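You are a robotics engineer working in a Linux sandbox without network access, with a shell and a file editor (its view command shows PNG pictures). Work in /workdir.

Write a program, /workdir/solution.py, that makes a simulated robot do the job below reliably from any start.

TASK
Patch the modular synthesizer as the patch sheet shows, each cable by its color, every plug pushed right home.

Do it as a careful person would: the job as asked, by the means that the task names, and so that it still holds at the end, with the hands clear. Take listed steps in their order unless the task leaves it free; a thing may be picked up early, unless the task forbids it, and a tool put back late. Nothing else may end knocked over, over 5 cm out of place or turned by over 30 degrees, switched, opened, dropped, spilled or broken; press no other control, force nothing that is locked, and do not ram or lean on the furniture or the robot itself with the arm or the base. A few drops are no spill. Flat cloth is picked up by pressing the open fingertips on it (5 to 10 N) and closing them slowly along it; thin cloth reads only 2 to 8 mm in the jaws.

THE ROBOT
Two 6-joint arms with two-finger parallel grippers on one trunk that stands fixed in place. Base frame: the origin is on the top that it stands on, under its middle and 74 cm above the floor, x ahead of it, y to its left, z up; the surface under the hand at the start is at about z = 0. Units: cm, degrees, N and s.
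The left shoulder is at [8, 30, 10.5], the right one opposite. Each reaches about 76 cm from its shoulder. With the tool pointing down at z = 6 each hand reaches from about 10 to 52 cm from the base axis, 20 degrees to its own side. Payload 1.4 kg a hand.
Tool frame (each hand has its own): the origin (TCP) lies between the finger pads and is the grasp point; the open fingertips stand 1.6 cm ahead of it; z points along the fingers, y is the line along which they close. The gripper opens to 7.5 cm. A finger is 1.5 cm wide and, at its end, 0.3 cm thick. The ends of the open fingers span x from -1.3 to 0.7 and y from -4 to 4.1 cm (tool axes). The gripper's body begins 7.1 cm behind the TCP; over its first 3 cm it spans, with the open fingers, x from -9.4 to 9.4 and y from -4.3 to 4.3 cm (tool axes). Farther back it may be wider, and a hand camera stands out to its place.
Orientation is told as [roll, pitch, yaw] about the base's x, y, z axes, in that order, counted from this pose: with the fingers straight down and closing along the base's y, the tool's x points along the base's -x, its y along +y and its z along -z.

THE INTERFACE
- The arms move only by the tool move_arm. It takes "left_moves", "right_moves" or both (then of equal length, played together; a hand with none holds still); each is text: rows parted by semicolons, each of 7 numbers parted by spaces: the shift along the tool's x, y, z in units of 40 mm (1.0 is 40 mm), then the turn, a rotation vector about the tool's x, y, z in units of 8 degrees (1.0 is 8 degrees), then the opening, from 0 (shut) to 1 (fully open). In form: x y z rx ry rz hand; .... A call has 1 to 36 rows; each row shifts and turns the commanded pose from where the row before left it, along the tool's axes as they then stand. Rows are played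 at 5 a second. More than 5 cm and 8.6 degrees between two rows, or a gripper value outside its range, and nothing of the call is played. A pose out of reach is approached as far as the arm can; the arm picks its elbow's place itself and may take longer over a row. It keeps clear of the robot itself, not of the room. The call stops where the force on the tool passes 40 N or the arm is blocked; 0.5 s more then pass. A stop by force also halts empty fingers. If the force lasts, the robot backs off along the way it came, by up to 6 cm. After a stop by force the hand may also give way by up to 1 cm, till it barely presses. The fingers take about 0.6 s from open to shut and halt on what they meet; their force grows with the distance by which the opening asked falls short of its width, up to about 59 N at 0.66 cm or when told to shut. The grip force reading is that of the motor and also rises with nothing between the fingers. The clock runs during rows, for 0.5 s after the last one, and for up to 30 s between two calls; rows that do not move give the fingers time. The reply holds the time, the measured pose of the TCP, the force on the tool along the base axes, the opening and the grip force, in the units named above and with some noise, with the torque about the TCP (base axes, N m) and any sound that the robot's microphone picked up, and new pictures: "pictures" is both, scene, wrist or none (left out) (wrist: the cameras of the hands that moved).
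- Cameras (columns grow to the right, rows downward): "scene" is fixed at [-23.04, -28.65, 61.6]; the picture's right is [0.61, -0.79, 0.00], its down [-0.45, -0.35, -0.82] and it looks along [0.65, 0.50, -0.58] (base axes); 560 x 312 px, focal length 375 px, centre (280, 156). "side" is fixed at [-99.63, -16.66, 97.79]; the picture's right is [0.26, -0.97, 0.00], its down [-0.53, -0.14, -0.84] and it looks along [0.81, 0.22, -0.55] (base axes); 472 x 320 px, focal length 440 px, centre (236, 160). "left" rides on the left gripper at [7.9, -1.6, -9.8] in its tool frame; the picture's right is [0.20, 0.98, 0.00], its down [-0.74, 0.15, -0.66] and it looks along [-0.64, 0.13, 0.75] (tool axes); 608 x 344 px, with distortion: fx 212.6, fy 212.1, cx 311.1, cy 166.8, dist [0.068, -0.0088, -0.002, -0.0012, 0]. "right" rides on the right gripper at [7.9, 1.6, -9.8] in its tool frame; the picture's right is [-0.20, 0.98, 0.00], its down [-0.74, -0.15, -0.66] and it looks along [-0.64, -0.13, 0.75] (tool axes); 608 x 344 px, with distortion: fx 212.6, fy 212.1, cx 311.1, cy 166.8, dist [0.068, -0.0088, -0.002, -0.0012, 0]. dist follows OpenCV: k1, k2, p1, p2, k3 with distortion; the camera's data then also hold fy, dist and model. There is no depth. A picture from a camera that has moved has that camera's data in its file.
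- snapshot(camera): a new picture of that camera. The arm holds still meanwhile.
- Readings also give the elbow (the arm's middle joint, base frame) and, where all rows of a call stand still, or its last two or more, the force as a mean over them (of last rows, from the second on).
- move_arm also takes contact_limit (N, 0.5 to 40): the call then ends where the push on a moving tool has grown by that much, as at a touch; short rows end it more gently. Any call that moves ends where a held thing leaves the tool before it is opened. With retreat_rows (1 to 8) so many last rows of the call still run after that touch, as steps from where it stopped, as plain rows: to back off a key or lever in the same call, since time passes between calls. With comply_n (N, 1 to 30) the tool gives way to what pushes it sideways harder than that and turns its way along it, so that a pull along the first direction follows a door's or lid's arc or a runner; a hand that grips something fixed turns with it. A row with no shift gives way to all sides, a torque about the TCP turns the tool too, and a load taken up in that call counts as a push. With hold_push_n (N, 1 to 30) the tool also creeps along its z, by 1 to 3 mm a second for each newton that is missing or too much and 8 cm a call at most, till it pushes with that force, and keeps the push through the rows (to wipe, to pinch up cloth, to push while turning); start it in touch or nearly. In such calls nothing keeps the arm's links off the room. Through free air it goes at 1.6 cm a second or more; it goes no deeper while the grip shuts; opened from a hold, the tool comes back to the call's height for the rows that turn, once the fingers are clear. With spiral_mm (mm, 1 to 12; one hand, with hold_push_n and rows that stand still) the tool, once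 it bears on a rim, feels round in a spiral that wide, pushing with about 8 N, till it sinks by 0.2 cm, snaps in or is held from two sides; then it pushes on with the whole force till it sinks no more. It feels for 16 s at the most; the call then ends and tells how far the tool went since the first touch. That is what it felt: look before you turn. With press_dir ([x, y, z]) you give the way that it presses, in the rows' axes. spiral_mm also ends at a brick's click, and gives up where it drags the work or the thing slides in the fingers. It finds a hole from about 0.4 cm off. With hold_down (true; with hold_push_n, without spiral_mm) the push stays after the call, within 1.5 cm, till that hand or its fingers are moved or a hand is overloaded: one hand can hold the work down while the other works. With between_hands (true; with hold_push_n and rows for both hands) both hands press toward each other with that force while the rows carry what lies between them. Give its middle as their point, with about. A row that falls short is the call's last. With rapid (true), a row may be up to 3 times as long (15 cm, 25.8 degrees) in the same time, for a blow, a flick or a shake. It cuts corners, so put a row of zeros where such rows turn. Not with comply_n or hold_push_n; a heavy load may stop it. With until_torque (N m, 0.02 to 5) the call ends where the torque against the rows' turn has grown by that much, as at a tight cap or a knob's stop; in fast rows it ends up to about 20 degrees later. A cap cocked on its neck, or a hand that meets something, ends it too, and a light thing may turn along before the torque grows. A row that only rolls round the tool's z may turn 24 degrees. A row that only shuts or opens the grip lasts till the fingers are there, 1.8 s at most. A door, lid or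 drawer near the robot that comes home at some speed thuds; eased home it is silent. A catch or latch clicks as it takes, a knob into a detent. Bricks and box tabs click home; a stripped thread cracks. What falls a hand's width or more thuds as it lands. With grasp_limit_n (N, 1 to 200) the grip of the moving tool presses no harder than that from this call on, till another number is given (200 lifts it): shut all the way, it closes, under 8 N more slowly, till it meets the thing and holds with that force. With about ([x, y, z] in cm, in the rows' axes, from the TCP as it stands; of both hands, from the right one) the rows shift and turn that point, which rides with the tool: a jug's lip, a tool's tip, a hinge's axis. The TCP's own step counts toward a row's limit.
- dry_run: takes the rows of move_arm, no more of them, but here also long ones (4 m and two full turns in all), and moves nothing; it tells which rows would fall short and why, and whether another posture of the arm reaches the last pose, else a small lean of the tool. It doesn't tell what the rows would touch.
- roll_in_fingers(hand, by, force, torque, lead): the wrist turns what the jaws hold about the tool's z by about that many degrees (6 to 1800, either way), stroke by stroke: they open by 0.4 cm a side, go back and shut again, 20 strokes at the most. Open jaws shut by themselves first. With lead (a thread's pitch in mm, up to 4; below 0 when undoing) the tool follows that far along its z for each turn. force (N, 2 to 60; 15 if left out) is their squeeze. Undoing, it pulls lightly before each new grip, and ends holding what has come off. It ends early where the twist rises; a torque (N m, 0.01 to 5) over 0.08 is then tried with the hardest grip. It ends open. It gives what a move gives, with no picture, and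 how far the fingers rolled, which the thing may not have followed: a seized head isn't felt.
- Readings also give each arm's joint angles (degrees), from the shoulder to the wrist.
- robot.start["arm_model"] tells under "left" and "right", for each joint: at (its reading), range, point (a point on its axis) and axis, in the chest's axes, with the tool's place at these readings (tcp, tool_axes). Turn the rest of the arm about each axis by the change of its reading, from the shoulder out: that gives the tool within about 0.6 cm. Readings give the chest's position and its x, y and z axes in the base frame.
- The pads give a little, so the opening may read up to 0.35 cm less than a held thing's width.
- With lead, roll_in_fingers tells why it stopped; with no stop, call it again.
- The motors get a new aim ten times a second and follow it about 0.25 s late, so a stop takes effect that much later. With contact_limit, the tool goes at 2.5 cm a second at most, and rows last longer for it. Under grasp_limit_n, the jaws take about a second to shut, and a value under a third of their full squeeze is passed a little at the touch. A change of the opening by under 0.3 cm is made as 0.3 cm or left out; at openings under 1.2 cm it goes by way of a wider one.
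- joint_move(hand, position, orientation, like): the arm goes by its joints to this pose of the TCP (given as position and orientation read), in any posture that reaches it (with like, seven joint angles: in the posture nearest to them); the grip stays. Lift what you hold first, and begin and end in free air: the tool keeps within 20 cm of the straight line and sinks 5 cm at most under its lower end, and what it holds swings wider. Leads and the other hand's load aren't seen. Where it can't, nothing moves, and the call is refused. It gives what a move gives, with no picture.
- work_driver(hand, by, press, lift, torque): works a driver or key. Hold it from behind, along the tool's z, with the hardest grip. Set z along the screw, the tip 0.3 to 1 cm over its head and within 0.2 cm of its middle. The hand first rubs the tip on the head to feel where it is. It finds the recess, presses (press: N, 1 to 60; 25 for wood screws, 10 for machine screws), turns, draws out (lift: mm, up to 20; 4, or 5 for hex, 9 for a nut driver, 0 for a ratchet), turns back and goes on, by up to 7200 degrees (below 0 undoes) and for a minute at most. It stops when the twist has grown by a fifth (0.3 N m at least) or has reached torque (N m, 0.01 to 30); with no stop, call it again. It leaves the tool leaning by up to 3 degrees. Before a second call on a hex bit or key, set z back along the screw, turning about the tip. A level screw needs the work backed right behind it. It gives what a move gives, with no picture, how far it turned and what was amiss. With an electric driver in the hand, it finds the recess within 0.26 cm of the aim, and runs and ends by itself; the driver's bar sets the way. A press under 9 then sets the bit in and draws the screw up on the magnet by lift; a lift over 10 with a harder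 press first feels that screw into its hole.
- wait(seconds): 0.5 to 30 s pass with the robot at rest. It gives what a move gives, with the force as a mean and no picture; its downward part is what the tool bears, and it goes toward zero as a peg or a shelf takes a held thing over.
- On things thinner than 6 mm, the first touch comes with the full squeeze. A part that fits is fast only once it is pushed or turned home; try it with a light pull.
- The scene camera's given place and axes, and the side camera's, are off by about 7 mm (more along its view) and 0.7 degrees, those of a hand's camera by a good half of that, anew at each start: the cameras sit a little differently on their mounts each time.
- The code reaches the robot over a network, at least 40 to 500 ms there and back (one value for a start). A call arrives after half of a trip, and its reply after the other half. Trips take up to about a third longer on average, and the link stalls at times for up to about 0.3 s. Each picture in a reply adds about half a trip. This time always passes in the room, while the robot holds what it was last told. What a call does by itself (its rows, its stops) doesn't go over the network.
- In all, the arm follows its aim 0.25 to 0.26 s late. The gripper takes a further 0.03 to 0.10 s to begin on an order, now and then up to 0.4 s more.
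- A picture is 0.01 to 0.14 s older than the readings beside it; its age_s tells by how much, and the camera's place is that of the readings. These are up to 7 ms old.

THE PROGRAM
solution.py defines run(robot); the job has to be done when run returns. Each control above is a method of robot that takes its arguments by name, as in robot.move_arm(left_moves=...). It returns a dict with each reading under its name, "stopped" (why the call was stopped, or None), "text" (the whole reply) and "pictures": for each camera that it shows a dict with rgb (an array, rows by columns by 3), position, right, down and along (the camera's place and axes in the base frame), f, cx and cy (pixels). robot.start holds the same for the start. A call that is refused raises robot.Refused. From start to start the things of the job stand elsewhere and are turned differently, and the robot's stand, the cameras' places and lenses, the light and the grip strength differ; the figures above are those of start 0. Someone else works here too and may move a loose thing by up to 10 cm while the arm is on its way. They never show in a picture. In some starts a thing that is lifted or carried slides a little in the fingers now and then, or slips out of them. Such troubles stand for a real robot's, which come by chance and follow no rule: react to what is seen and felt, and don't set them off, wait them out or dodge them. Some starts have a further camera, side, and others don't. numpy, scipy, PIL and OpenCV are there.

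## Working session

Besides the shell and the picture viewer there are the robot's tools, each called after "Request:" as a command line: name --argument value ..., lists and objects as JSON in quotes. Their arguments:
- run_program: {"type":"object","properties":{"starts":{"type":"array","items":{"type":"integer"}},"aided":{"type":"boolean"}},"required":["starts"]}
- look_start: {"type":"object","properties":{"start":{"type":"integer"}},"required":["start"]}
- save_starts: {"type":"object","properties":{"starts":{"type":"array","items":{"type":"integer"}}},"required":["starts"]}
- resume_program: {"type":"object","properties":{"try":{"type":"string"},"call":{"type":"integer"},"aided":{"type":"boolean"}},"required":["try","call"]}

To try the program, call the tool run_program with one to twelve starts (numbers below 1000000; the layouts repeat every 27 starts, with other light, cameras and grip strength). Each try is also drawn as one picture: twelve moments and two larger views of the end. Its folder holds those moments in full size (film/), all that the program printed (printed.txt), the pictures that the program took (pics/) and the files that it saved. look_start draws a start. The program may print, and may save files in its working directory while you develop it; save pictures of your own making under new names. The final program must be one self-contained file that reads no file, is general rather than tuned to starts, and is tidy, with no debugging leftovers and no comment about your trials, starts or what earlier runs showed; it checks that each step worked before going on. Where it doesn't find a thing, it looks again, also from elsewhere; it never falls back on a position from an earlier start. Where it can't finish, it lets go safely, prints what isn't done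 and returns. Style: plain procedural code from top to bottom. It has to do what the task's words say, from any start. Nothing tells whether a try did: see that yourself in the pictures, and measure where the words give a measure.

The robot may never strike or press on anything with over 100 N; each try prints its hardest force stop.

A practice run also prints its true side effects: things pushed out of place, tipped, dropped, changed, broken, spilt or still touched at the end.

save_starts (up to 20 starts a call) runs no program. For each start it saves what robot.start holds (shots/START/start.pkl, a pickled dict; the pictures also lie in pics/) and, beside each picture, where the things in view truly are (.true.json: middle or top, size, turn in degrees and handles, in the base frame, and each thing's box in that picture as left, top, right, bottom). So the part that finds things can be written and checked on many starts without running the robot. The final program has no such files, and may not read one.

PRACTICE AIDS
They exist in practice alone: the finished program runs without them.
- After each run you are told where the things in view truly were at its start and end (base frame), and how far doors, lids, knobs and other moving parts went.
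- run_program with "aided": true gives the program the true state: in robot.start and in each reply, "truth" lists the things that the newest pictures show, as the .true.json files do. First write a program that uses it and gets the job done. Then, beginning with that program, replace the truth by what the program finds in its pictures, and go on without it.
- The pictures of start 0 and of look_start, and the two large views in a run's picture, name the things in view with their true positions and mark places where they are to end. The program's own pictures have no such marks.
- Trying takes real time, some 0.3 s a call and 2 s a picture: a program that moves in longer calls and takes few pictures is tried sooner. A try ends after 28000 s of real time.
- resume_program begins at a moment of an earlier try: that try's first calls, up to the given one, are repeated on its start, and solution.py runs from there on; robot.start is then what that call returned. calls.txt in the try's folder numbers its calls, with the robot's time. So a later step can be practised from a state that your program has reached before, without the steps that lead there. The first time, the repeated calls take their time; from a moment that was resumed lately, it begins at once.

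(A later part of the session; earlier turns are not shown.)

```bash
cd /workdir && cat src/a_head.py src/b_kin.py src/c_cam.py src/f_calib.py
```

```text
"""Patches the modular synthesizer as its patch sheet shows. Units: cm, degrees, N."""
import math
from contextlib import suppress
from functools import lru_cache
from itertools import product
from types import SimpleNamespace

import cv2
import numpy as np
from scipy.optimize import least_squares
from scipy.sparse.csgraph import dijkstra
from scipy.spatial.transform import Rotation

# What is known of the room, and of each arm, as the job goes on.
world = SimpleNamespace()
LEFT, RIGHT = ARMS = SimpleNamespace(name="left", side=1), SimpleNamespace(name="right", side=-1)

# ---------------------------------------------------------------- geometry

UP = np.array([0.0, 0.0, 1.0])
TOOL_DOWN = np.diag([-1.0, 1.0, -1.0])


def unit(v):
    v = np.asarray(v, float)
    return v / np.maximum(np.linalg.norm(v, axis=-1, keepdims=True), 1e-12)


def turn(vector):
    """Rotation matrix of a rotation vector in degrees."""
    return cv2.Rodrigues(np.radians(np.asarray(vector, float)))[0]


def turn_of(matrix):
    return Rotation.from_matrix(matrix).as_rotvec(degrees=True)


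def about_axis(axis, degrees):
    """Rotation matrices about x, y or z (0, 1, 2) for any array of angles."""
    cos, sin = np.cos(np.radians(degrees)), np.sin(np.radians(degrees))
    a, b = (axis + 1) % 3, (axis + 2) % 3
    matrix = np.zeros(np.shape(degrees) + (3, 3))
    matrix[..., axis, axis] = 1
    matrix[..., a, a] = matrix[..., b, b] = cos
    matrix[..., b, a], matrix[..., a, b] = sin, -sin
    return matrix


def heading(azimuth):
    return about_axis(2, azimuth)[..., 0]


def azimuth_of(v):
    return math.degrees(math.atan2(v[1], v[0]))


def angle_between(a, b):
    return np.degrees(np.arccos(np.clip((unit(a) * unit(b)).sum(-1), -1, 1)))


def length(v):
    return np.linalg.norm(v, axis=-1)


def grid(*choices):
    """Every combination of the choices, as one array for each."""
    return [a.ravel() for a in np.meshgrid(*(np.asarray(c, float) for c in choices), indexing="ij")]


# ---------------------------------------------------------------- kinematics
# Joints: base yaw, shoulder, elbow, wrist pitch, wrist side (0 is straight), roll.

JOINT_AXIS = (2, 1, 1, 1, 0, 2)
LINKS = np.array([[2, 0, 0], [0, 0, 26.4], [-6, 0, 24.5], [0, 0, 7.4], [0, 0, 0], [4.4, 0, 16.63]])
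LINK_WEIGHT = np.array([0, 12, 9, 4.5, 4, 7.5])  # N
LINK_MIDDLE = np.array([[0, 0, 0], [0, 0, -13], [0, 0, -12], [-3, 0, -1], [0, 0, 3], [-3.5, 0, -9]])
JOINT_LOW = np.array([-148, -55, 16, -88, -80, -118.0])
JOINT_HIGH = np.array([148, 110, 160, 88, 80, 118.0])
STIFFNESS = np.radians([80, 80, 80, 10, 10, 10])  # N m per degree


def chain(arm, q):
    """The end and the axes of each link, for one set of joint angles or many."""
    place, axes, places, frames = arm.base, arm.axes, [], []
    for j in range(6):
        axes = axes @ about_axis(JOINT_AXIS[j], q[..., j])
        place = place + axes @ LINKS[j]
        places.append(place)
        frames.append(axes)
    return np.stack(places, -2), np.stack(frames, -3)


def tool_pose(arm, q):
    places, frames = chain(arm, q)
    return places[..., 5, :], frames[..., 5, :, :]


def joints_of(arm, p, R):
    """Joint angles for one tool pose or many; out of reach, the elbow comes out below its range."""
    wrist = (p - R @ LINKS[5] - arm.base) @ arm.axes
    yaw = np.arctan2(wrist[..., 1], wrist[..., 0])
    local = about_axis(2, -np.degrees(yaw)) @ arm.axes.T @ R
    side = np.arcsin(np.clip(-local[..., 1, 2], -1, 1))
    pitch = np.arctan2(local[..., 0, 2], local[..., 2, 2]) % (2 * np.pi)
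    roll = np.arctan2(local[..., 1, 0], local[..., 1, 1])
    out = length(wrist[..., :2]) - LINKS[0, 0] - LINKS[3, 2] * np.sin(pitch)
    up = wrist[..., 2] - LINKS[3, 2] * np.cos(pitch)
    upper, fore = length(LINKS[1]), length(LINKS[2])
    bend = np.arccos(np.clip((out ** 2 + up ** 2 - upper ** 2 - fore ** 2) / (2 * upper * fore), -1, 1))
    shoulder = np.arctan2(out, up) - np.arctan2(fore * np.sin(bend), upper + fore * np.cos(bend))
    elbow = bend + math.atan2(-LINKS[2, 0], LINKS[2, 2])
    return np.degrees(np.stack([yaw, shoulder, elbow, pitch - shoulder - elbow, side, roll], -1))


def joint_room(q):
    return np.minimum(q - JOINT_LOW, JOINT_HIGH - q).min(-1)


def joint_lines(arm, q):
    """A point on each joint's axis, the axis, and the links' ends and frames."""
    places, frames = chain(arm, q)
    points = places - np.einsum("...jab,jb->...ja", frames, LINKS)
    axes = np.stack([frames[..., j, :, JOINT_AXIS[j]] for j in range(6)], -2)
    return points, axes, places, frames


def joint_torques(arm, q, point, force):
    """The joints' torques (N m) that exert a force at a point of the hand."""
    points, axes, _, _ = joint_lines(arm, q)
    return (np.cross(point[..., None, :] - points, force) * axes).sum(-1) / 100


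def gravity_torques(arm, q):
    points, axes, places, frames = joint_lines(arm, q)
    middles = places + np.einsum("jab,jb->ja", frames, LINK_MIDDLE)
    levers = np.array([LINK_WEIGHT[j:] @ (middles[j:] - points[j]) for j in range(6)])
    return (np.cross(levers, -UP) * axes).sum(-1) / 100


def pointing(azimuth, tilt, roll=0.0):
    """Tool axes with the fingers tilted from straight down towards an azimuth; roll 0 has the camera underneath."""
    return about_axis(2, azimuth) @ about_axis(1, -np.asarray(tilt)) @ TOOL_DOWN @ about_axis(2, roll)


# ---------------------------------------------------------------- cameras

def view_of(name, picture):
    lens = (picture["f"], picture.get("fy", picture["f"]), picture["cx"], picture["cy"],
            tuple(np.asarray(picture.get("dist", np.zeros(5)), float)))
    axes = np.column_stack([picture["right"], picture["down"], picture["along"]])
    rgb = np.ascontiguousarray(picture["rgb"], np.uint8)
    return {"name": name, "rgb": rgb, "grey": rgb.astype(np.float32).mean(2), "lens": lens,
            "p": np.array(picture["position"], float), "R": Rotation.from_matrix(axes).as_matrix(),
            "free": np.ones(rgb.shape[:2], np.uint8)}


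def project(view, points):
    """Pixels of points; those behind or far beside the camera get -1000."""
    fx, fy, cx, cy, (k1, k2, p1, p2, k3) = view["lens"]
    local = (np.asarray(points, float) - view["p"]) @ view["R"]
    depth = np.maximum(local[..., 2], 1e-3)
    x, y = local[..., 0] / depth, local[..., 1] / depth
    r2 = x * x + y * y
    radial = 1 + r2 * (k1 + r2 * (k2 + r2 * k3))
    pixels = np.stack([cx + fx * (x * radial + 2 * p1 * x * y + p2 * (r2 + 2 * x * x)),
                       cy + fy * (y * radial + p1 * (r2 + 2 * y * y) + 2 * p2 * x * y)], -1)
    pixels[r2 > 4.5] = -1000
    return pixels


def undistort(lens, pixels):
    fx, fy, cx, cy, dist = lens
    matrix = np.array([[fx, 0, cx], [0, fy, cy], [0, 0, 1.0]])
    flat = cv2.undistortPoints(np.asarray(pixels, float).reshape(-1, 1, 2), matrix, np.array(dist))
    return np.column_stack([flat[:, 0], np.ones(len(flat))]).reshape(*np.shape(pixels)[:-1], 3)


def rays(view, pixels):
    return unit(undistort(view["lens"], pixels) @ view["R"].T)


@lru_cache(maxsize=8)
def ray_table(lens, shape, fine):
    rows, columns = (np.mgrid[:shape[0] * fine, :shape[1] * fine] + 0.5) / fine - 0.5
    return undistort(lens, np.stack([columns, rows], -1)).astype(np.float32)


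def sample(image, pixels, border=0):
    pixels = np.asarray(pixels, np.float32)
    values = cv2.remap(image, pixels.reshape(-1, pixels.shape[-2], 2), None, cv2.INTER_LINEAR, borderValue=border)
    return values.reshape(pixels.shape[:-1] + image.shape[2:])


def blur(image, sigma):
    return cv2.GaussianBlur(image, (0, 0), sigma)


def moved(view, change):
    """The view shifted by change[:3] and turned by change[3:]."""
    return dict(view, p=view["p"] + change[:3], R=turn(change[3:]) @ view["R"])


# ---------------------------------------------------------------- calibration
# A Kalman filter holds the panel's x, y and yaw and, for each arm, how the truth differs from the readings: for each
# joint an offset, its give under load, its backlash and a passing error; then the camera's mount and the arm's base.

PASSING = np.array([0.1, 0.1, 0.12, 0.25, 0.25, 0.25])
ARM_GUESS = np.r_[[0] * 6, 0, 0.02, 0.04, 0.16, 0.3, 0.1, 0.13, 0, 0, 0.2, 0.13, 0.13, [0] * 17]
ARM_DOUBT = np.r_[1, 1, 1, 3, 2, 2.5, 0.01, 0.03, 0.04, 0.1, 0.3, 0.2, [0.08] * 6, PASSING, [0.25] * 3, [0.3] * 3,
                  1.2, 1.2, 0.3, 0.6, 0.6]
JOINT_PART, PASSING_PART, MOUNT_PART, BASE_PART = slice(0, 24), slice(18, 24), slice(24, 30), slice(30, 35)


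def set_state(state):
    world.state = state
    world.panel = level_plane(*state[:3])
    for arm in ARMS:
        mount, base = state[arm.states[MOUNT_PART]], state[arm.states[BASE_PART]]
        arm.base, arm.axes = arm.drawn.base + base[:3], turn([*base[3:], 0])
        arm.mount = arm.drawn.mount[0] + mount[:3], turn(mount[3:]) @ arm.drawn.mount[1]


def joint_terms(arm, q, way):
    load = gravity_torques(arm, q)
    return np.hstack([np.eye(6), np.diag(load), np.diag(np.clip(load / 0.15 - way, -1, 1)), np.eye(6)])


def true_joints(arm):
    return arm.q + joint_terms(arm, arm.q, arm.way) @ world.state[arm.states[JOINT_PART]]


def as_read(arm, q):
    """The readings at which the arm, coming from where it is, has a true posture."""
    way = np.clip(arm.way + (q - true_joints(arm)) / 0.08, -1, 1)
    return q - joint_terms(arm, q + arm.q - true_joints(arm), way) @ world.state[arm.states[JOINT_PART]]


def true_pose(arm):
    return tool_pose(arm, true_joints(arm))


def hand_camera(arm):
    p, R = true_pose(arm)
    return {"p": p + R @ arm.mount[0], "R": R @ arm.mount[1]}


def forget_passing(arm, travelled):
    kept, fresh = np.ones(len(world.state)), np.zeros(len(world.state))
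    kept[arm.states[PASSING_PART]] = np.exp(-travelled / 8 - travelled.sum() / 60 - 0.01)
    fresh[arm.states[PASSING_PART]] = PASSING ** 2
    world.doubt = world.doubt * np.outer(kept, kept) + np.diag(fresh * (1 - kept ** 2))
    world.state = world.state * kept


def learn_from(arm, view):
    """Updates the filter with the panel's marks in a hand camera's view."""
    uv, pixels = view["marks"]
    prior = world.state
    probed = np.r_[0:3, arm.states[:6], arm.states[MOUNT_PART], arm.states[BASE_PART]]
    spread = np.eye(len(prior))[probed]
    spread[3:9, arm.states[JOINT_PART]] = joint_terms(arm, arm.q, arm.way)

    def expected(state):
        set_state(state)
        return project(dict(view, **hand_camera(arm)), on_plane(world.panel, uv)).ravel()

    state = prior
    for _ in range(2):
        now = expected(state)
        slopes = np.column_stack([expected(state + step) - now for step in np.eye(len(prior))[probed] * 0.01]) @ spread / 0.01
        gain = np.linalg.solve(slopes @ world.doubt @ slopes.T + 0.4 ** 2 * np.eye(len(now)), slopes @ world.doubt).T
        state = prior + gain @ (pixels.ravel() - now + slopes @ (state - prior))
    set_state(state)
    world.doubt = world.doubt - gain @ slopes @ world.doubt
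    world.doubt = (world.doubt + world.doubt.T) / 2
```

```bash
cd /workdir && cat src/e_room.py src/g_move.py
```

```text
# ---------------------------------------------------------------- keeping clear of things

# A finger's sections in tool axes: z, the x of its rear edge, its thickness.
FINGER = ((1.55, -0.65, 0.25), (0.7, -1.5, 0.4), (-0.3, -2.3, 0.55), (-1.4, -3.1, 0.75), (-3.2, -4.3, 1.55), (-5.3, -5.5, 2.4))
FINGER_FRONT = 0.35
FULL_GAP = 7.5
# Balls around the arm's links: the link, a place in its axes counted from its end, a radius with some to spare.
ARM_BALLS = np.array([(1, 0, 0, -13, 5), (1, 0, 0, 0, 5.5), (2, 0, 0, -24, 5), (2, 0, 0, -16, 4.5), (2, 0, 0, -8, 4.5),
                      (2, 0, 0, 0, 5), (3, -5.5, 0, 0, 4.2), (3, 0, 0, 0, 4.2)])


def other(arm):
    return RIGHT if arm is LEFT else LEFT


@lru_cache(maxsize=128)
def hand_balls(side, gap):
    """Balls (x, y, z, radius) in tool axes that stand for the fingers, and those for the rest of the hand."""
    fingers = [(x, sign * (gap + thick) / 2, z - min(thick / 2, 0.2), thick / 2) for z, rear, thick in FINGER
               for x in (FINGER_FRONT - thick / 2, rear + thick / 2) for sign in (1, -1)]
    fingers += [(-9.3, y, -5.5, 0.8) for y in (-3.6, 0, 3.6)]
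    body = [(x, y, -8.3, 2.1) for x in (-7.6, -4.2, -0.8) for y in (-2.7, 0, 2.7)] + [(-4.4, 0, -12.3, 3.8)]
    camera = [(x, -1.6 * side * x / 8.5, -10.9, r) for x, r in ((1.5, 1.1), (3.5, 1.1), (5.5, 1.1), (8.5, 2.0))]
    return np.array(fingers), np.array(body + camera)


def robot_balls(arm, q, gap):
    """Centres and radii of the balls of the fingers, the hand and the arm, in this order."""
    places, frames = chain(arm, q)
    own = np.vstack(hand_balls(arm.side, round(gap, 1)))
    links = ARM_BALLS[:, 0].astype(int)
    on_hand = places[..., 5:, :] + own[:, :3] @ np.swapaxes(frames[..., 5, :, :], -1, -2)
    on_arm = places[..., links, :] + np.einsum("...kab,kb->...ka", frames[..., links, :, :], ARM_BALLS[:, 1:4])
    return np.float32(np.concatenate([on_hand, on_arm], -2)), np.float32(np.r_[own[:, 3], ARM_BALLS[:, 4]])


def box_distance(local, low, high):
    excess = [np.maximum(low[k] - local[..., k], local[..., k] - high[k]) for k in range(3)]
    outside = np.sqrt(sum(np.maximum(e, 0) ** 2 for e in excess))
    return outside + np.minimum(np.maximum(np.maximum(excess[0], excess[1]), excess[2]), 0)


def rod_distance(points, start, end):
    offsets, way = points - np.float32(start), np.float32(end) - np.float32(start)
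    along, span = offsets @ way, float(way @ way) + 1e-9
    share = np.clip(along / span, 0, 1)
    return np.sqrt(np.maximum(np.einsum("...a,...a", offsets, offsets) - share * (2 * along - share * span), 0))


def in_axes(plane, points):
    return (points - np.float32(plane[0])) @ np.float32(plane[1])


def synth_distance(points):
    local = in_axes(world.panel, points)
    case = box_distance(local, (-20.3, -6.8, -9), (20.3, 6.8, 0))
    return np.minimum(case, box_distance(local, (-18, 4.1, -9), (18, 5.9, 1.5)))


def floor_under(points):
    """The height of what lies below points: the panel or the table."""
    return PANEL_HEIGHT * (np.abs(in_axes(world.panel, points)[..., :2]) < (20.3, 6.8)).all(-1)


def room_distance(points, wall):
    """Distance to the synthesizer, the sheet and the wall behind it, and the robot's pole."""
    local = in_axes(world.room, points)
    leaning = in_axes(((0, 7.5, -PANEL_HEIGHT), about_axis(0, -31)), local)
    return np.minimum.reduce([synth_distance(points), wall - local[..., 1],
                              box_distance(leaning, (-28, 0, -10), (28, 30, 32)),
                              rod_distance(points, (0, 0, 0), (0, 0, 7)) - 5.2,
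                              rod_distance(points, (0, 0, 7), (-13, 0, 60)) - 3.5])


def arm_rods(arm, q):
    """An arm as obstacles for the other, generously."""
    places, frames = chain(arm, q)
    tool = places[5] + np.array([[-1, 0, -1], [-4.4, 0, -8], [8.5, 0, -10.7]]) @ frames[5].T
    return [(arm.base * [1, 1, 0], arm.base, 7), (places[0], places[1], 7), (places[1], places[2], 8.5),
            (places[2], tool[1], 9), (tool[1], tool[0], 6.5), (tool[1], tool[2], 4)]


def jack_place(jack):
    return on_plane(world.panel, JACK_UV[jack])


def standing_rods(skip=None):
    """The plugs that stand in their jacks, as obstacles."""
    return [(jack_place(jack), jack_place(jack) + UP * 3.4, 0.6) for jack in world.filled if jack != skip]


def clearance(arm, q, gap, rods, floor=None):
    """The least distance of the arm to the room, the other arm and rods, for one posture or many.

    The fingers may touch a floor of a given height.
    """
    centres, radii = robot_balls(arm, q, gap)
    raised, fingers = centres.copy(), slice(len(hand_balls(1, 1)[0]))
    if floor is not None:
        raised[..., fingers, 2] = np.maximum(raised[..., fingers, 2], floor + radii[fingers] + (1.2 if floor else 3))
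    distance = np.minimum(room_distance(raised, arm.wall), raised[..., 2])
    for start, end, radius in rods + other(arm).at_rest:
        distance = np.minimum(distance, rod_distance(centres, start, end) - radius)
    hand = slice(0, -len(ARM_BALLS))
    own_base = rod_distance(centres[..., hand, :], arm.base * [1, 1, 0], arm.base + UP * 3) - 7 - radii[hand]
    wrist_out = ((centres[..., -1, :] - arm.base) * heading(q[..., 0])).sum(-1) - 4
    return np.minimum.reduce([(distance - radii).min(-1), own_base.min(-1), wrist_out])


def among_cords(arm, q):
    """How deep the hand is where cords lie or arch over the panel, or how far it hoists or strains the cable it holds."""
    p = tool_pose(arm, q)[0]
    depth = 10 - p[..., 2] if arm.held is None else np.abs(p[..., 2] - 13) - 3
    if world.filled:
        depth = np.maximum(depth, -box_distance(in_axes(world.panel, p), (-27, -16, -20), (27, 14, 18 if arm.held is None else 8)))
    for jack in (jack for jack, colour in world.filled.items() if arm.held is not None and colour == arm.colour):
        depth = np.maximum(depth, 5 * (length(p - jack_place(jack)) - 24))
    return np.maximum(depth, 0)


def effort(a, b):
    """The rows that a joint move takes, roughly."""
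    return length((b - a) * [0.22, 0.2, 0.17, 0.12, 0.12, 0.12])


def between(a, b, count):
    return a + (b - a) * np.linspace(0, 1, count + 1)[1:, None]


def waypoints(arm, ends):
    """Postures that a way between two ends might lead through."""
    p, R = tool_pose(arm, ends)
    inward = unit((arm.base - p) * [1, 1, 0])
    raised = [joints_of(arm, p + UP * up + inward * back, R) for up, back in ((6, 0), (12, 0), (12, 8), (20, 4), (6, 10))]
    tucked = [ends * [1, 0, 0, 0, 0.5, 0.5] + [0, *bend, 0, 0] for bend in ((-15, 85, 75), (-35, 110, 60), (0, 60, 75), (-20, 60, 20))]
    strewn = world.dice.uniform(ends.min(0) - 35, ends.max(0) + 35, (30, 6))
    return np.clip(np.vstack([*raised, *tucked, strewn]), JOINT_LOW + 4, JOINT_HIGH - 4)


def plan_path(arm, start, goal):
    """Postures that lead from start to goal clear of everything and, where it can be done, of the cords."""
    ends, rods = np.array([start, goal]), standing_rods()
    margins = np.minimum(clearance(arm, ends, arm.width, rods) - 0.4, 2.5)
    vias = waypoints(arm, ends)
    nodes = np.vstack([ends, vias[clearance(arm, vias, arm.width, rods) > 2.5]])
    steps = effort(nodes[:, None], nodes)
    sweep = nodes[:, None, None] + (nodes - nodes[:, None])[:, :, None] * np.linspace(0.1, 0.9, 5)[:, None]
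    costs = steps * (1 + 0.35 * among_cords(arm, sweep).mean(-1)) + 1.5
    checked = set()
    while True:
        total, after = dijkstra(costs, indices=1, return_predecessors=True)
        if np.isinf(total[0]):
            return None
        route = [0]
        while route[-1] != 1:
            route.append(after[route[-1]])
        unchecked = [edge for edge in zip(route, route[1:]) if edge not in checked]
        if not unchecked:
            return list(nodes[route[1:]])
        a, b = unchecked[0]
        checked.add((a, b))
        path = between(nodes[a], nodes[b], int(steps[a, b] * 2.5) + 2)
        wanted = np.minimum(margins[:, None] + 0.3 * effort(ends[:, None], path), 2.5).min(0)
        if (clearance(arm, path, arm.width, rods) < wanted).any():
            costs[a, b] = costs[b, a] = 0


# ---------------------------------------------------------------- moving

FRICTION = np.array([0.35, 1.3, 1.1, 1.35, 1.1, 1.1])  # degrees by which a joint trails its aim, to begin with
FINE = np.array([0.06, 0.06, 0.08, 0.12, 0.12, 0.3])  # degrees within which a joint counts as there
FULL_SQUEEZE, LIGHT_SQUEEZE = 200, 12  # N; in a light grip a plug can turn between the pads


def take_reply(reply):
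    world.reply = reply
    world.snapped |= "snap" in str(reply.get("heard"))
    for arm in ARMS:
        R = Rotation.from_euler("xyz", reply[f"{arm.name}_orientation"], degrees=True).as_matrix() @ TOOL_DOWN
        q = joints_of(arm.drawn, np.array(reply[f"{arm.name}_position"], float), R)
        if arm.q is not None:
            forget_passing(arm, np.maximum(np.abs(q - arm.q) - 0.1, 0))
        arm.q, arm.width = q, reply[f"{arm.name}_grip_width"]


def rows_between(arm, a, b, speed):
    """Postures from a to b, close enough for one row each."""
    count = 1
    while True:
        path = between(a, b, count)
        p, R = tool_pose(arm, np.vstack([a, path]))
        turned = length(turn_of(np.swapaxes(R[:-1], 1, 2) @ R[1:]))
        excess = max(length(np.diff(p, axis=0)).max() / 4.6, turned.max() / 8.2) / speed
        if excess <= 1:
            return list(path)
        count = max(count + 1, int(count * excess))


def play(arm, aims, speed=1.0, picture=False):
    """Commands the joints through aims; tells whether all of it was played."""
    aims = [arm.aim, *np.clip(aims, JOINT_LOW - [0, 25, 0, 0, 6, 0], JOINT_HIGH + [0, 0, 0, 0, 6, 0])]
    path = [q for a, b in zip(aims, aims[1:]) for q in rows_between(arm, a, b, speed)]
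    while path:
        part, path = path[:36], path[36:]
        p, R = tool_pose(arm, np.array([arm.aim, *part]))
        shifts = np.einsum("nab,na->nb", R[:-1], np.diff(p, axis=0)) / 4
        turns = turn_of(np.swapaxes(R[:-1], 1, 2) @ R[1:]) / 8
        rows = "; ".join(" ".join(f"{x:.5f}" for x in (*s, *t, arm.gap / FULL_GAP)) for s, t in zip(shifts, turns))
        reply = world.robot.move_arm(**{f"{arm.name}_moves": rows}, grasp_limit_n=arm.squeeze,
                                     pictures="wrist" if picture and not path else "none")
        take_reply(reply)
        arm.aim = part[-1]
        if reply["stopped"] or "out of reach" in reply["text"]:
            arm.aim, arm.in_step = arm.q, False
            return False
    return True


def get_in_step(arm):
    """After a stop the robot's commanded pose isn't known exactly; a joint move sets it anew."""
    if arm.in_step:
        return
    q = np.clip(arm.q, JOINT_LOW + 1, JOINT_HIGH - 1)
    p, R = tool_pose(arm.drawn, q)
    orientation = Rotation.from_matrix(R @ TOOL_DOWN).as_euler("xyz", degrees=True)
    try:
        take_reply(world.robot.joint_move(hand=arm.name, position=p.tolist(), orientation=orientation.tolist(),
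                                          like=list(world.reply[f"{arm.name}_joint angles"])))
        arm.aim, arm.in_step = q, True
    except world.robot.Refused:
        pass


def at_ease(arm, q):
    """The aim at which the joints stay at the readings q."""
    return q + arm.lag.mean(0)


def follow(arm, path, speed=1.0, picture=False, learn=True, pushes=None):
    """Leads the joints' readings along path, each aim ahead by what friction and any downward push (N) take."""
    start, at, way, aim = arm.q, arm.q, np.zeros(6), at_ease(arm, arm.q)
    aims = []
    for q, push in zip(path, np.zeros(len(path)) if pushes is None else pushes):
        moving = np.abs(q - at) > FINE
        way = np.where(moving, np.sign(q - at), way)
        lag = np.where(way > 0, arm.lag[1], arm.lag[0])
        load = joint_torques(arm, q, tool_pose(arm, q)[0], -push * UP) / STIFFNESS
        if np.abs(q - at).max() > 4 and not push:
            aims.append(np.where(moving, at + lag, aim))
        aim = np.where(moving, q + lag, aim)
        aims.append(aim + load)
        arm.way = np.clip(arm.way + np.where(moving, q - at, 0) / 0.15, -1, 1)
        at = np.where(moving, q, at)
    if not play(arm, [*aims, aims[-1], aims[-1], at_ease(arm, path[-1]) + load], speed, picture):
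        raise RuntimeError("the arm was stopped")
    if learn and pushes is None:
        stuck = np.abs(arm.q - start) < np.minimum(FINE, np.abs(at - start) / 2)
        change = 0.7 * np.clip(at - arm.q + 0.1 * way * stuck, -0.5, 0.5)
        arm.lag = np.clip(arm.lag + change * [way < 0, way > 0], [-2.5 * FRICTION, -FRICTION], [FRICTION, 2.5 * FRICTION])


def bear(arm, p, R, pushes):
    """Leads the tool through true poses, pushing down all the while."""
    q = joints_of(arm, p, R)
    if joint_room(q).min() < -1:
        raise RuntimeError("a pose is out of reach")
    follow(arm, [as_read(arm, posture) for posture in q], pushes=np.broadcast_to(pushes, len(q)))


def line_to(arm, p, R):
    """Readings along the straight way of the tool from where it is to a true pose."""
    here, axes = true_pose(arm)
    swing = turn_of(R @ axes.T)
    shares = between(0, 1, int(max(length(p - here) / 1.2, length(swing) / 4)) + 1)
    path = joints_of(arm, here + (p - here) * shares, np.array([turn(swing * s) for s in shares]) @ axes)
    if joint_room(path[-1]) < -1:
        raise RuntimeError("a pose is out of reach")
    return [as_read(arm, q) for q in path]


def reach(arm, p, R):
    """Brings the tool to a true pose, even against the pull of a cord."""
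    path = line_to(arm, p, R)
    follow(arm, path, speed=0.35)
    for _ in range(3):
        if length(true_pose(arm)[0] - p) > 0.25:
            behind = np.clip(path[-1] - arm.q, -2 * FRICTION, 2 * FRICTION) * [1, 0.5, 0.5, 1, 1, 1]
            loosen = np.sign(behind) * (np.abs(behind) > FINE) * np.ptp(arm.lag, axis=0) / 2
            play(arm, [arm.aim + behind + loosen] * 3 + [arm.aim + behind])


def joint_ways(arm, point):
    """How a point of the hand moves for each degree of each joint."""
    points, axes, _, _ = joint_lines(arm, true_joints(arm))
    return np.radians(np.cross(axes, point - points))


def nudge(arm, point, shift):
    """Shifts a point of the hand a little, by the three joints that do it most finely."""
    joints = [1, 3, 4]
    ways = joint_ways(arm, point)[joints]
    change = np.zeros(6)
    change[joints] = np.linalg.solve(ways @ ways.T + 1e-4 * np.eye(3), ways @ shift)
    follow(arm, [as_read(arm, true_joints(arm) + change)])


def press(arm, point, steps):
    """Bears on something with a point of the hand, by aiming the soft joints beyond where they can get.

    Each step lowers the point by the shoulder, strokes it sideways by the base joint (cm) and pushes down (N).
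    """
    sideways, downward = joint_ways(arm, point)[:2]
    aims = []
    for sink, stroke, push in steps:
        turns = np.array([stroke / length(sideways), sink / -downward[2], 0, 0, 0, 0])
        torques = joint_torques(arm, true_joints(arm), point, np.sign(stroke) * unit(sideways) - push * UP)
        aims.append(at_ease(arm, arm.q) + turns + np.sign(turns) * np.ptp(arm.lag, axis=0) / 2 + torques / STIFFNESS)
    return play(arm, aims)


def relax(arm, picture=False):
    play(arm, [at_ease(arm, arm.q)] * 2, picture=picture)


def way_out(R):
    """The direction, upwards for the most part, in which open fingers leave a plug."""
    return unit(UP - R[..., 1] * R[..., 2, 1, None] - 0.4 * R[..., 2])


def withdraw(arm, distance):
    """Lifts the hand, if need be drawing it in as well."""
    get_in_step(arm)
    p, R = true_pose(arm)
    ends = p + distance * unit(way_out(R) + np.array([0, 0.5, 1, -0.5])[:, None] * unit((arm.base - p) * [1, 1, 0]))
    best = np.argmax(np.minimum(joint_room(joints_of(arm, ends, R)), 1))
    follow(arm, line_to(arm, ends[best], R), speed=0.45, learn=False)


def grip(arm, gap, picture=False, squeeze=FULL_SQUEEZE):
    arm.gap, arm.squeeze = gap, squeeze
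    play(arm, [arm.aim], picture=picture)


def travel(arm, goals, picture=False):
    """Goes through free air to the first of the true postures that there is a way to, and returns its index."""
    get_in_step(arm)
    for index, goal in enumerate(goals):
        path = plan_path(arm, true_joints(arm), goal)
        if path:
            follow(arm, [as_read(arm, q) for q in path], picture=picture)
            return index
    raise RuntimeError("found no free way")


def park(arm):
    """Raises an arm out of the other's way, pointing as far aside as the wall allows."""
    yaws = np.arange(75, -61, -15) * arm.side
    q = np.array([(yaw, -12, 50, 10, 0, 0) for yaw in yaws], float)
    centres, radii = robot_balls(arm, q, FULL_GAP)
    q = q[np.argsort(np.maximum(3 - (room_distance(centres, 21) - radii).min(1), 0), kind="stable")]
    arm.at_rest, arm.parked = arm_rods(arm, q[travel(arm, q)]), True


def take_turn(arm):
    """Only one arm works at a time."""
    if not other(arm).parked:
        park(other(arm))
    arm.parked = False
```

```bash
cd /workdir && cat src/h_look.py src/i_plug.py src/j_plan.py
```

```text
# ---------------------------------------------------------------- looking

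def hand_outline(arm, view):
    """Where in its own camera's picture the hand is not."""
    own = dict(view, p=arm.mount[0], R=arm.mount[1])
    free = np.ones(view["grey"].shape, np.uint8)
    shapes = [[(x, y, z) for x in (-4, 1.2) for y in np.linspace(-4.7, 4.7, 7) for z in (-6.0, -8.5)]]
    for sign, pair in product((1, -1), zip(FINGER, FINGER[1:] + ((-6.9, -5.5, 2.4),))):
        shapes.append([(x, sign * (arm.width / 2 + y), z) for z, rear, thick in pair for x in (FINGER_FRONT, rear) for y in (0, thick)])
    for shape in shapes:
        cv2.fillConvexPoly(free, cv2.convexHull(np.round(project(own, shape)).astype(np.int32)), 0)
    return cv2.erode(free, np.ones((3, 3), np.uint8))


def snapshot(name):
    return view_of(name, world.robot.snapshot(camera=name)["pictures"][name])


def hand_view(arm):
    """What the hand's camera shows now, from where the filter believes it to be."""
    picture = world.reply["pictures"].get(arm.name)
    view = dict(view_of(arm.name, picture) if picture else snapshot(arm.name), **hand_camera(arm))
    return dict(view, free=hand_outline(arm, view))


def see(arm):
    """The hand camera's view; where it shows the panel, the calibration is brought up to date with it."""
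    view = hand_view(arm)
    fitted = register(view, world.panel, (0.5, 1.0) if arm.calibrated else (3, 5))
    if fitted is None:
        return view
    learn_from(arm, fitted)
    arm.calibrated = True
    return dict(fitted, **hand_camera(arm))


def find_panel(view):
    """How well the panel matches where it matches best, all over the table, and its x, y and yaw there."""
    matches = [(*best_shift(view, level_plane(45, -8, yaw), 35, 0.5), yaw) for yaw in range(-165, -14, 3)]
    score, shift, yaw = max(matches, key=lambda match: match[0])
    return score, np.r_[on_plane(level_plane(45, -8, yaw), shift)[:2], yaw]


def look_postures(arm, target, distances, elevations):
    """Postures, and the camera's places, from which it has the target in the free part of its picture."""
    bearing = azimuth_of(target - arm.base)
    distance, elevation, azimuth, spin = grid(distances, elevations, bearing + np.arange(0, 360, 30), np.arange(0, 360, 30))
    sight = pointing(azimuth, 90 - elevation, spin)
    R = sight @ about_axis(1, 20)
    place = target - sight[..., 2] * distance[:, None]
    q = joints_of(arm, place - R @ arm.mount[0], R)
    fit = np.flatnonzero(joint_room(q) > 8)
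    fit = fit[clearance(arm, q[fit], arm.width, standing_rods()) > 3]
    return q[fit], place[fit]


def look_at(arm, spot, distances, elevations, earlier=(), facing=()):
    """A view of a spot; if it can be done, from another side than the earlier views, and facing one of some azimuths."""
    take_turn(arm)
    q, places = look_postures(arm, spot, distances, elevations)
    cost = 0.3 * effort(q, arm.q) + among_cords(arm, q) + 30 * behind_synth(spot + UP, places) + 0.4 * length(places - spot)
    for view in earlier:
        cost += 0.5 * np.maximum(40 - angle_between(places - spot, view["p"] - spot), 0)
    if len(facing):
        cost += 0.3 * angle_between((spot - places)[:, None] * [1, 1, 0], heading(np.array(facing))).min(1)
    travel(arm, q[np.argsort(cost)[:12]], picture=True)
    return see(arm)


def calibrate(arm):
    """Shows the panel to an arm's camera from several sides."""
    views = []
    for u in (0, -6, 6, 0, -6, 6, 0):
        distances, elevations = ((22, 28, 36), (35, 50, 70)) if arm.calibrated else ((32, 38, 44), (50, 65))
        views.append(look_at(arm, on_plane(world.panel, (u, -2)), distances, elevations, views))
        if sum("marks" in view for view in views) == 3:
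            return
    raise RuntimeError("the panel is not to be seen")


def pin_panel():
    """Takes the panel's place as given from now on, so that places once measured stay true."""
    shared = world.doubt[:, :3]
    world.doubt = world.doubt - shared @ np.linalg.solve(shared[:3] + 1e-4 * np.eye(3), shared.T)


# ---------------------------------------------------------------- seeing plugs
# A plug is six numbers: the middle of its body, and the direction in which its pin points.

TIP = 2.75  # from the body's middle to the pin's tip
PIN = 1.4
PLUG_RADIUS = 0.6
HUES = {"red": 4, "yellow": 43, "green": 128, "blue": 218}
COLOURS = (*HUES, "white")
# Half of a plug's outline: along its axis, across, ahead on an end's ellipse; the normal across and ahead; a weight.
HALF_OUTLINE = np.float32([(s, 0.6, 0, 1, 0, 1) for s in np.linspace(-1.15, 1.15, 6)]
                          + [(1.35, 0.42, 0.43, 0, 1, 1.2), (1.35, 0.29, 0.52, 0, 1, 1.2), (-1.35, 0.52, -0.3, 0, -1, 0.6),
                             (-1.7, 0.35, 0, 1, 0, 0.8), (-2.0, 0.3, 0, 1, 0, 0.8), (-2.3, 0.25, 0, 1, 0, 0.7),
                             (-2.9, 0.18, 0, 1, 0, 0.5), (-3.3, 0.18, 0, 1, 0, 0.3)]
                          + [(s, 0.175, 0, 1, 0, 0.4) for s in (1.7, 2.0, 2.3)])
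OUTLINE = np.vstack([HALF_OUTLINE, HALF_OUTLINE * np.float32([1, -1, 1, -1, 1, 1])])
ON_PIN = OUTLINE[:, 0] > 1.5


def table_points(view, pixels, height):
    sight = rays(view, pixels)
    return view["p"] + sight * ((view["p"][2] - height) / np.maximum(-sight[..., 2:], 0.02))


def balanced(view):
    """The picture with the colour cast taken out, by the grey of the table."""
    if "balanced" not in view:
        rows, columns = np.mgrid[4:view["grey"].shape[0]:8, 4:view["grey"].shape[1]:8]
        spots = table_points(view, np.stack([columns, rows], -1), 0)
        table = (length(spots - [30, 0, 0]) < 50) & (spots[..., 0] > 0) & (in_axes(world.room, spots)[..., 1] < 5)
        table &= (view["free"][rows, columns] > 0) & (view["grey"][rows, columns] > 25) & (synth_distance(spots) > 4)
        if table.sum() > 150:
            colours = view["rgb"][rows, columns][table] + 1.0
            world.balance[view["name"]] = np.median(colours / colours.mean(1, keepdims=True), 0)
        view["balanced"] = view["rgb"] / np.float32(world.balance.get(view["name"], 1))
    return view["balanced"]


def tint(view, colour):
    """How much each pixel looks like plastic of a colour, from 0 to 1."""
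    if colour not in view:
        hue, saturation, value = cv2.split(cv2.cvtColor(blur(balanced(view), 0.6), cv2.COLOR_RGB2HSV))
        if colour == "white":
            light = value * (1 - saturation)
            size = int(np.clip(2.6 * view["lens"][0] / max(view["p"][2] - 5, 10), 9, 55))
            around = cv2.morphologyEx(blur(value, 1.5), cv2.MORPH_OPEN, np.ones((size, size), np.uint8))
            view[colour] = np.clip(np.log((light + 15) / (around + 15)) / 0.5 - 0.2, 0, 1) * np.clip(2.2 - 5 * saturation, 0, 1)
        else:
            off = np.abs((hue - HUES[colour] + 180) % 360 - 180) / (1.8 if colour in ("green", "blue") else 1)
            view[colour] = np.clip((saturation * value / (value + 12) - 0.2) / 0.25, 0, 1) * np.clip((24 - off) / 10, 0, 1)
    return view[colour]


def behind_synth(eye, points):
    """Whether the synthesizer's case hides points from an eye."""
    start, way = in_axes(world.panel, eye), (points - eye) @ world.panel[1] + 1e-9
    low, high = (np.array([-20.3, -6.8, -9]) - start) / way, (np.array([20.3, 6.8, -0.1]) - start) / way
    return np.maximum(np.minimum(low, high).max(-1), 0) < np.minimum(np.maximum(low, high).min(-1), 1)


def outline_pixels(view, plugs, reach):
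    """For each plug, the pixels that lie by reach (cm) inside and outside the points of its outline."""
    middles, ways = np.float32(plugs[:, :3]), np.float32(plugs[:, 3:])
    sight = unit(middles - view["p"])
    across = unit(np.cross(ways, sight))
    ahead = np.cross(sight, across)
    frames = np.stack([ways, across, ahead * np.abs((ways * sight).sum(-1, keepdims=True))], 1)
    points = middles[:, None] + OUTLINE[:, :3] @ frames
    normals = OUTLINE[:, 3:5] @ np.stack([across, ahead], 1)
    inward = np.where(OUTLINE[:, 4] == 0, np.minimum(reach, np.abs(OUTLINE[:, 1])), reach)
    return project(view, points - normals * inward[:, None]), project(view, points + normals * reach)


def likeness(view, colour, plugs, sharp=False):
    """How well each plug fits the view, up to about 1: by areas of colour, or by sharp edges."""
    pixel = float(length(plugs[:, :3].mean(0) - view["p"])) / view["lens"][0]
    inside, outside = outline_pixels(view, plugs, 0.9 * pixel if sharp else max(0.2, pixel))
    seen = sample(view["free"], inside) * sample(view["free"], outside)
    own = sample(tint(view, colour), inside)
    if sharp:
        step = length(sample(balanced(view), inside) - sample(balanced(view), outside))
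        evidence = 2 * step / (step + 50) * np.where(ON_PIN, 0.8, 0.3 + 0.7 * own)
    else:
        evidence = (1.3 * own - 0.3 - sample(tint(view, colour), outside)) * ~ON_PIN
        opposite = np.roll(np.where(seen, evidence, 1), len(HALF_OUTLINE), 1)
        evidence = 0.4 * evidence + 0.6 * np.minimum(evidence, opposite)
    return (seen * evidence) @ OUTLINE[:, 5] / OUTLINE[~ON_PIN, 5].sum() * ~behind_synth(view["p"], plugs[:, :3])


def implausibility(plugs):
    """A penalty for plugs that reach into the table or the synthesizer, and small ones for those that don't rest on them."""
    ends = plugs[:, None, :3] + plugs[:, None, 3:] * np.array([TIP, 1.35, -1.35])[:, None]
    sunk = np.maximum([0, 0.45, 0.45] - np.minimum(ends[..., 2], synth_distance(ends)), 0).max(1)
    heights = ends[..., 2] - floor_under(ends) - PLUG_RADIUS
    return 0.3 * sunk + 0.04 * np.tanh(np.abs(heights[:, 1:]).sum(1) / 0.8) + 0.08 * np.tanh(np.maximum(heights[:, 0], 0) / 0.8)


def lies_flat(plug):
    return plug[2] - floor_under(plug[:3]) < PLUG_RADIUS + 0.7 and abs(plug[5]) < 0.25


def settled(plug):
    """A plug that lies nearly flat, with its middle at the height that this implies."""
    if not lies_flat(plug):
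        return plug
    rise = plug[5] if abs(plug[5]) > 0.05 else 0
    return normal_plugs(np.r_[plug[:2], floor_under(plug[:3]) + PLUG_RADIUS + 1.35 * abs(rise), plug[3:5], rise])


def climb(score, start, spread, rounds=7, count=120):
    """Seeks the best of some numbers near a start by drawing ever closer around the best so far."""
    best, top, covariance = start, -np.inf, np.diag(np.square(spread))
    for _ in range(rounds):
        trials = np.vstack([best, world.dice.multivariate_normal(best, covariance, count, method="cholesky")])
        scores = score(trials)
        elite = trials[np.argsort(-scores)[:count // 8]]
        covariance = 0.25 * covariance + 0.75 * (elite - best).T @ (elite - best) / len(elite)
        best, top = elite[0], scores.max()
    return best, top


def normal_plugs(numbers):
    return np.concatenate([numbers[..., :3], unit(numbers[..., 3:])], -1)


def fit_plug(views, colour, plug):
    """The plug near a given one that fits the views best, and how well."""
    def score(trials):
        plugs = normal_plugs(trials)
        return np.mean([likeness(view, colour, plugs) for view in views], 0) - implausibility(plugs)

    best, top = climb(score, plug, np.repeat((0.3, 0.15), 3))
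    return normal_plugs(best), top


def refit_plug(view, colour, plug, normal):
    """The plug, shifted and turned in a plane until it fits a view best, and how well that is."""
    across = unit(np.cross(normal, plug[3:]))
    changes = np.array([[*(0.5 * across), 0, 0, 0], [*(0.5 * np.cross(normal, across)), 0, 0, 0], [0, 0, 0, *(0.1 * across)]])

    def score(shares):
        plugs = normal_plugs(plug + shares @ changes)
        return (likeness(view, colour, plugs) + likeness(view, colour, plugs, True)) / 2 - 0.005 * (shares ** 2).sum(-1)

    best, top = climb(score, np.zeros(3), np.ones(3))
    return normal_plugs(plug + best @ changes), top


def sharpened(views, colour, plug):
    """The plug with the direction that its edges show in the views."""
    fits = [refit_plug(view, colour, plug, unit(plug[:3] - view["p"]))[0] for view in views]
    normals = np.array([np.cross(unit(fit[:3] - view["p"]), fit[3:]) for fit, view in zip(fits, views)])
    return settled(np.r_[plug[:3], unit(np.linalg.solve(normals.T @ normals + 0.03 * np.eye(3), plug[3:]))])


def blob_pixels(view, colour):
    """The middles of patches of a colour that are about as thick as a plug."""
    thickness = cv2.distanceTransform(np.uint8(tint(view, colour) > 0.45) * view["free"], cv2.DIST_L2, 5)
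    smooth = blur(thickness, 2.5)
    pixels = np.argwhere((smooth >= cv2.dilate(smooth, np.ones((7, 7), np.uint8))) & (thickness > 1.3))[:, ::-1]
    if not len(pixels):
        return pixels
    spots = table_points(view, pixels, PLUG_RADIUS)
    radii = thickness[pixels[:, 1], pixels[:, 0]] * length(spots - view["p"]) / view["lens"][0]
    likely = (radii > 0.3) & (radii < 2.2) & (length(spots - [25, 0, 0]) < 85)
    return pixels[likely]


def sphere_directions(count):
    heights = np.linspace(-1, 1, count + 2)[1:-1]
    return heading(137.5 * np.arange(count)) * np.sqrt(1 - heights ** 2)[:, None] + UP * heights[:, None]


def find_plugs(views, colour, near=None, reach=99, flat=False):
    """The loose plugs of a colour that the last view shows, fitted to all views: (plug, likeness), the best first."""
    view, trials = views[-1], []
    level = heading(np.arange(0, 360, 15))
    for pixel in blob_pixels(view, colour):
        spot = table_points(view, pixel, PLUG_RADIUS)
        plugs = [np.hstack([spot + level * along, level]) for along in (-0.4, 0.4)]
        if not flat:
            ways = sphere_directions(70)
            spots = spot - unit(spot - view["p"]) * np.arange(0.5, length(spot - view["p"]) - 9, 0.7)[:, None]
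            spots = spots[(spots[:, 2] < 13) & (synth_distance(spots) > 0.3) & (synth_distance(spots) < 12)]
            plugs += [np.hstack([np.tile(place, (len(ways), 1)), ways]) for place in spots]
        plugs = np.vstack(plugs)
        plugs = plugs[(room_distance(plugs[:, :3], 21) > 0.2) & (length(plugs[:, :3] - (spot if near is None else near)) < reach)]
        if len(plugs):
            scores = np.mean([likeness(v, colour, plugs) for v in views], 0) - implausibility(plugs)
            best = np.argmax(scores)
            turned = np.argmax(scores - 9 * (plugs[:, 3:] @ plugs[best, 3:] > 0.3))
            trials += [(plugs[i], scores[i]) for i in (best, turned) if scores[i] > 0.05]
    trials.sort(key=lambda trial: -trial[1])
    fits = sorted((fit_plug(views, colour, plug) for plug, _ in trials[:8]), key=lambda fit: -fit[1])
    found = []
    for plug, score in fits:
        seated = any(rod_distance(plug[:3], *rod[:2]) < 1.1 for rod in standing_rods())
        if score > 0.35 and not seated and all(rod_distance(plug[:3], p[:3] - 2 * p[3:], p[:3] + 2 * p[3:]) > 1 for p, _ in found):
            found.append((plug, score))
    return found


# ---------------------------------------------------------------- choosing grasps and insertions
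# A grasp's slant is the angle between fingers and plug. The tool leans by as much when the plug stands in a jack.

PINCH = np.array([-0.35, 0, 0.6])  # where the plug's axis passes between the pads, in tool axes
LEAD = 0.8  # from there on to the middle of the plug's body
USEFUL_SLANTS = (12, 20, 28, 36, 44, 50, 56, 61)
STEEP_SLANTS = tuple(range(70, 131, 10))  # a plug so held has to be turned in the fingers first
WRONG_SLANTS = tuple(range(-140, 0, 10))  # a plug so held can only be moved
LAG_LIMIT = np.array([8.8, 8.6, 8.8, 11.8, 11.8, 11.8])  # degrees; a joint that trails more counts as blocked
FIRM = 30.0  # N


def held_at(slant):
    way = about_axis(1, slant)[..., 2]
    return np.concatenate([PINCH + LEAD * way, way], -1)


def grasp_axes(plug, slant, spin):
    way = plug[3:]
    level = unit(np.cross(UP, way) + 1e-6)
    return np.column_stack([np.cross(level, way), level, way]) @ about_axis(2, spin) @ about_axis(1, -np.asarray(slant))


def lowest_finger(p, R, gap, part=slice(None)):
    fingers = hand_balls(1, gap)[0][part]
    return (p[..., 2:] + R[..., 2, :] @ fingers[:, :3].T - fingers[:, 3]).min(-1)


def grasp_place(plug, R, gap, lead):
    """Where the tool has a plug between its pads, and how far the floor makes it stay short of that."""
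    p = plug[:3] - plug[3:] * np.asarray(lead)[..., None] - R @ PINCH
    short = np.maximum(floor_under(plug[:3]) - lowest_finger(p, R, gap), 0)
    return p + UP * short[..., None], short


def plug_rod(plug):
    return plug[:3] + plug[3:] * 1.2, plug[:3] - plug[3:] * 1.6, PLUG_RADIUS


def grasps(arm, plug, rods, gap, skew):
    """The ways in which an arm can take a plug, each with its cost; with a skew, the fingers turn it as they close."""
    slant, spin = grid(USEFUL_SLANTS + STEEP_SLANTS + WRONG_SLANTS, np.arange(0, 360, 7.5))
    lead = np.where(np.isin(slant, USEFUL_SLANTS), LEAD, 0.1)
    gap, R = gap + abs(skew) / 30, about_axis(2, skew) @ grasp_axes(plug, slant, spin)
    p, short = grasp_place(plug, R, gap, lead)
    q, gate = joints_of(arm, p, R), joints_of(arm, p + 5 * way_out(R), R)
    room = np.minimum(joint_room(q), joint_room(gate) + 2)
    rolled = np.degrees(np.arcsin(np.abs(R[:, 2, 1]))) * (plug[2] - floor_under(plug[:3]) < 2.2)
    fit = np.flatnonzero((room > 2.5) & (short < 0.6) & (rolled < 24) & (R[:, 2, 2] < -0.3))
    clear = np.minimum(clearance(arm, q[fit], gap, rods, floor_under(plug[:3])), clearance(arm, gate[fit], gap, rods) - 0.5)
    cost = 0.2 * np.maximum(10 - room, 0) + 5 * short + 0.05 * rolled + 0.01 * np.abs(q[:, 4]) + 0.1 * abs(skew)
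    return [SimpleNamespace(arm=arm, plug=plug, slant=slant[i], lead=lead[i], R=R[i], gap=gap, cost=cost[i] + 4 * max(1 - c, 0))
            for i, c in zip(fit, clear) if c > 0.1]


def upright_pose(held, tip, azimuth):
    """Tool poses that stand the held plug upright with its tip at a place."""
    way = held[3:]
    side = unit([0, 1, 0] - way * way[1])
    R = pointing(azimuth, 0) @ np.array([np.cross(side, way), side, way])
    return tip - R @ (held[:3] + TIP * way), R


def strength(arm, q, point):
    """With how many newtons the arm can push down at a point."""
    return (LAG_LIMIT * STIFFNESS / (np.abs(joint_torques(arm, q, point, -UP)) + 1e-6)).min(-1)


def pushing_slant(arm, jack, azimuths):
    """For each azimuth, the slant at which a plug is best pushed home, and the force that is to be had there."""
    slants, rods, forces = np.array([14, 19, 24, 29, 34, 40]), standing_rods(jack), []
    for slant in slants:
        place = jack_place(jack)
        deep, high = (joints_of(arm, *upright_pose(held_at(slant), place - UP * depth, azimuths)) for depth in (PIN, -2))
        fit = (joint_room(deep) > 5) & (joint_room(high) > 2) & (clearance(arm, deep, 2.6, rods) > 0.2)
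        forces.append(np.minimum(strength(arm, deep, place), FIRM + 0.01 * slant) * fit)
    return slants[np.argmax(forces, 0)], np.max(forces, 0)


def insertions(arm, held, jack):
    """The azimuths from which an arm can put the held plug into a jack, and their costs, the best first."""
    place, rods = jack_place(jack), standing_rods(jack)
    facing = azimuth_of(world.panel[1][:, 1])
    azimuth = facing + np.arange(-80, 81, 8)
    p, R = upright_pose(held, place - UP * PIN / 2, azimuth)
    q, gate = joints_of(arm, p, R), joints_of(arm, p + UP * 5, R)
    room = np.minimum(joint_room(q), joint_room(gate) + 2)
    clear = np.minimum(clearance(arm, q, 2.6, rods), clearance(arm, gate, 1.2, rods) - 0.5)
    force = pushing_slant(arm, jack, azimuth)[1]
    sight = place + (p + UP + R @ arm.mount[0] - place)[:, None] * np.linspace(0.1, 0.9, 17)[:, None]
    hidden = sum(rod_distance(sight, a, b + UP * 2).min(1) < 1.1 for a, b, _ in rods)
    cost = (4 * np.maximum(1 - clear, 0) + 0.2 * np.maximum(10 - room, 0) + 0.5 * np.maximum(FIRM - force, 0) + 1.5 * hidden
            + 0.025 * np.abs(q[:, 4]) + 0.02 * np.abs(azimuth - facing))
    order = [i for i in np.argsort(cost) if room[i] > 3 and clear[i] > 0.2 and force[i] > 17]
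    return azimuth[order], cost[order]


def insertion_costs(arm, jack):
    """What it costs an arm to insert a plug that it holds at each slant that will do."""
    costs = {slant: insertions(arm, held_at(slant), jack)[1] for slant in USEFUL_SLANTS}
    costs = {slant: cost[0] + 0.05 * abs(slant - 24) + 0.3 * max(slant - 56, 0) for slant, cost in costs.items() if len(cost)}
    return costs | {slant: costs[61] + 1.5 + 0.02 * abs(slant - 85) for slant in STEEP_SLANTS if 61 in costs}
```

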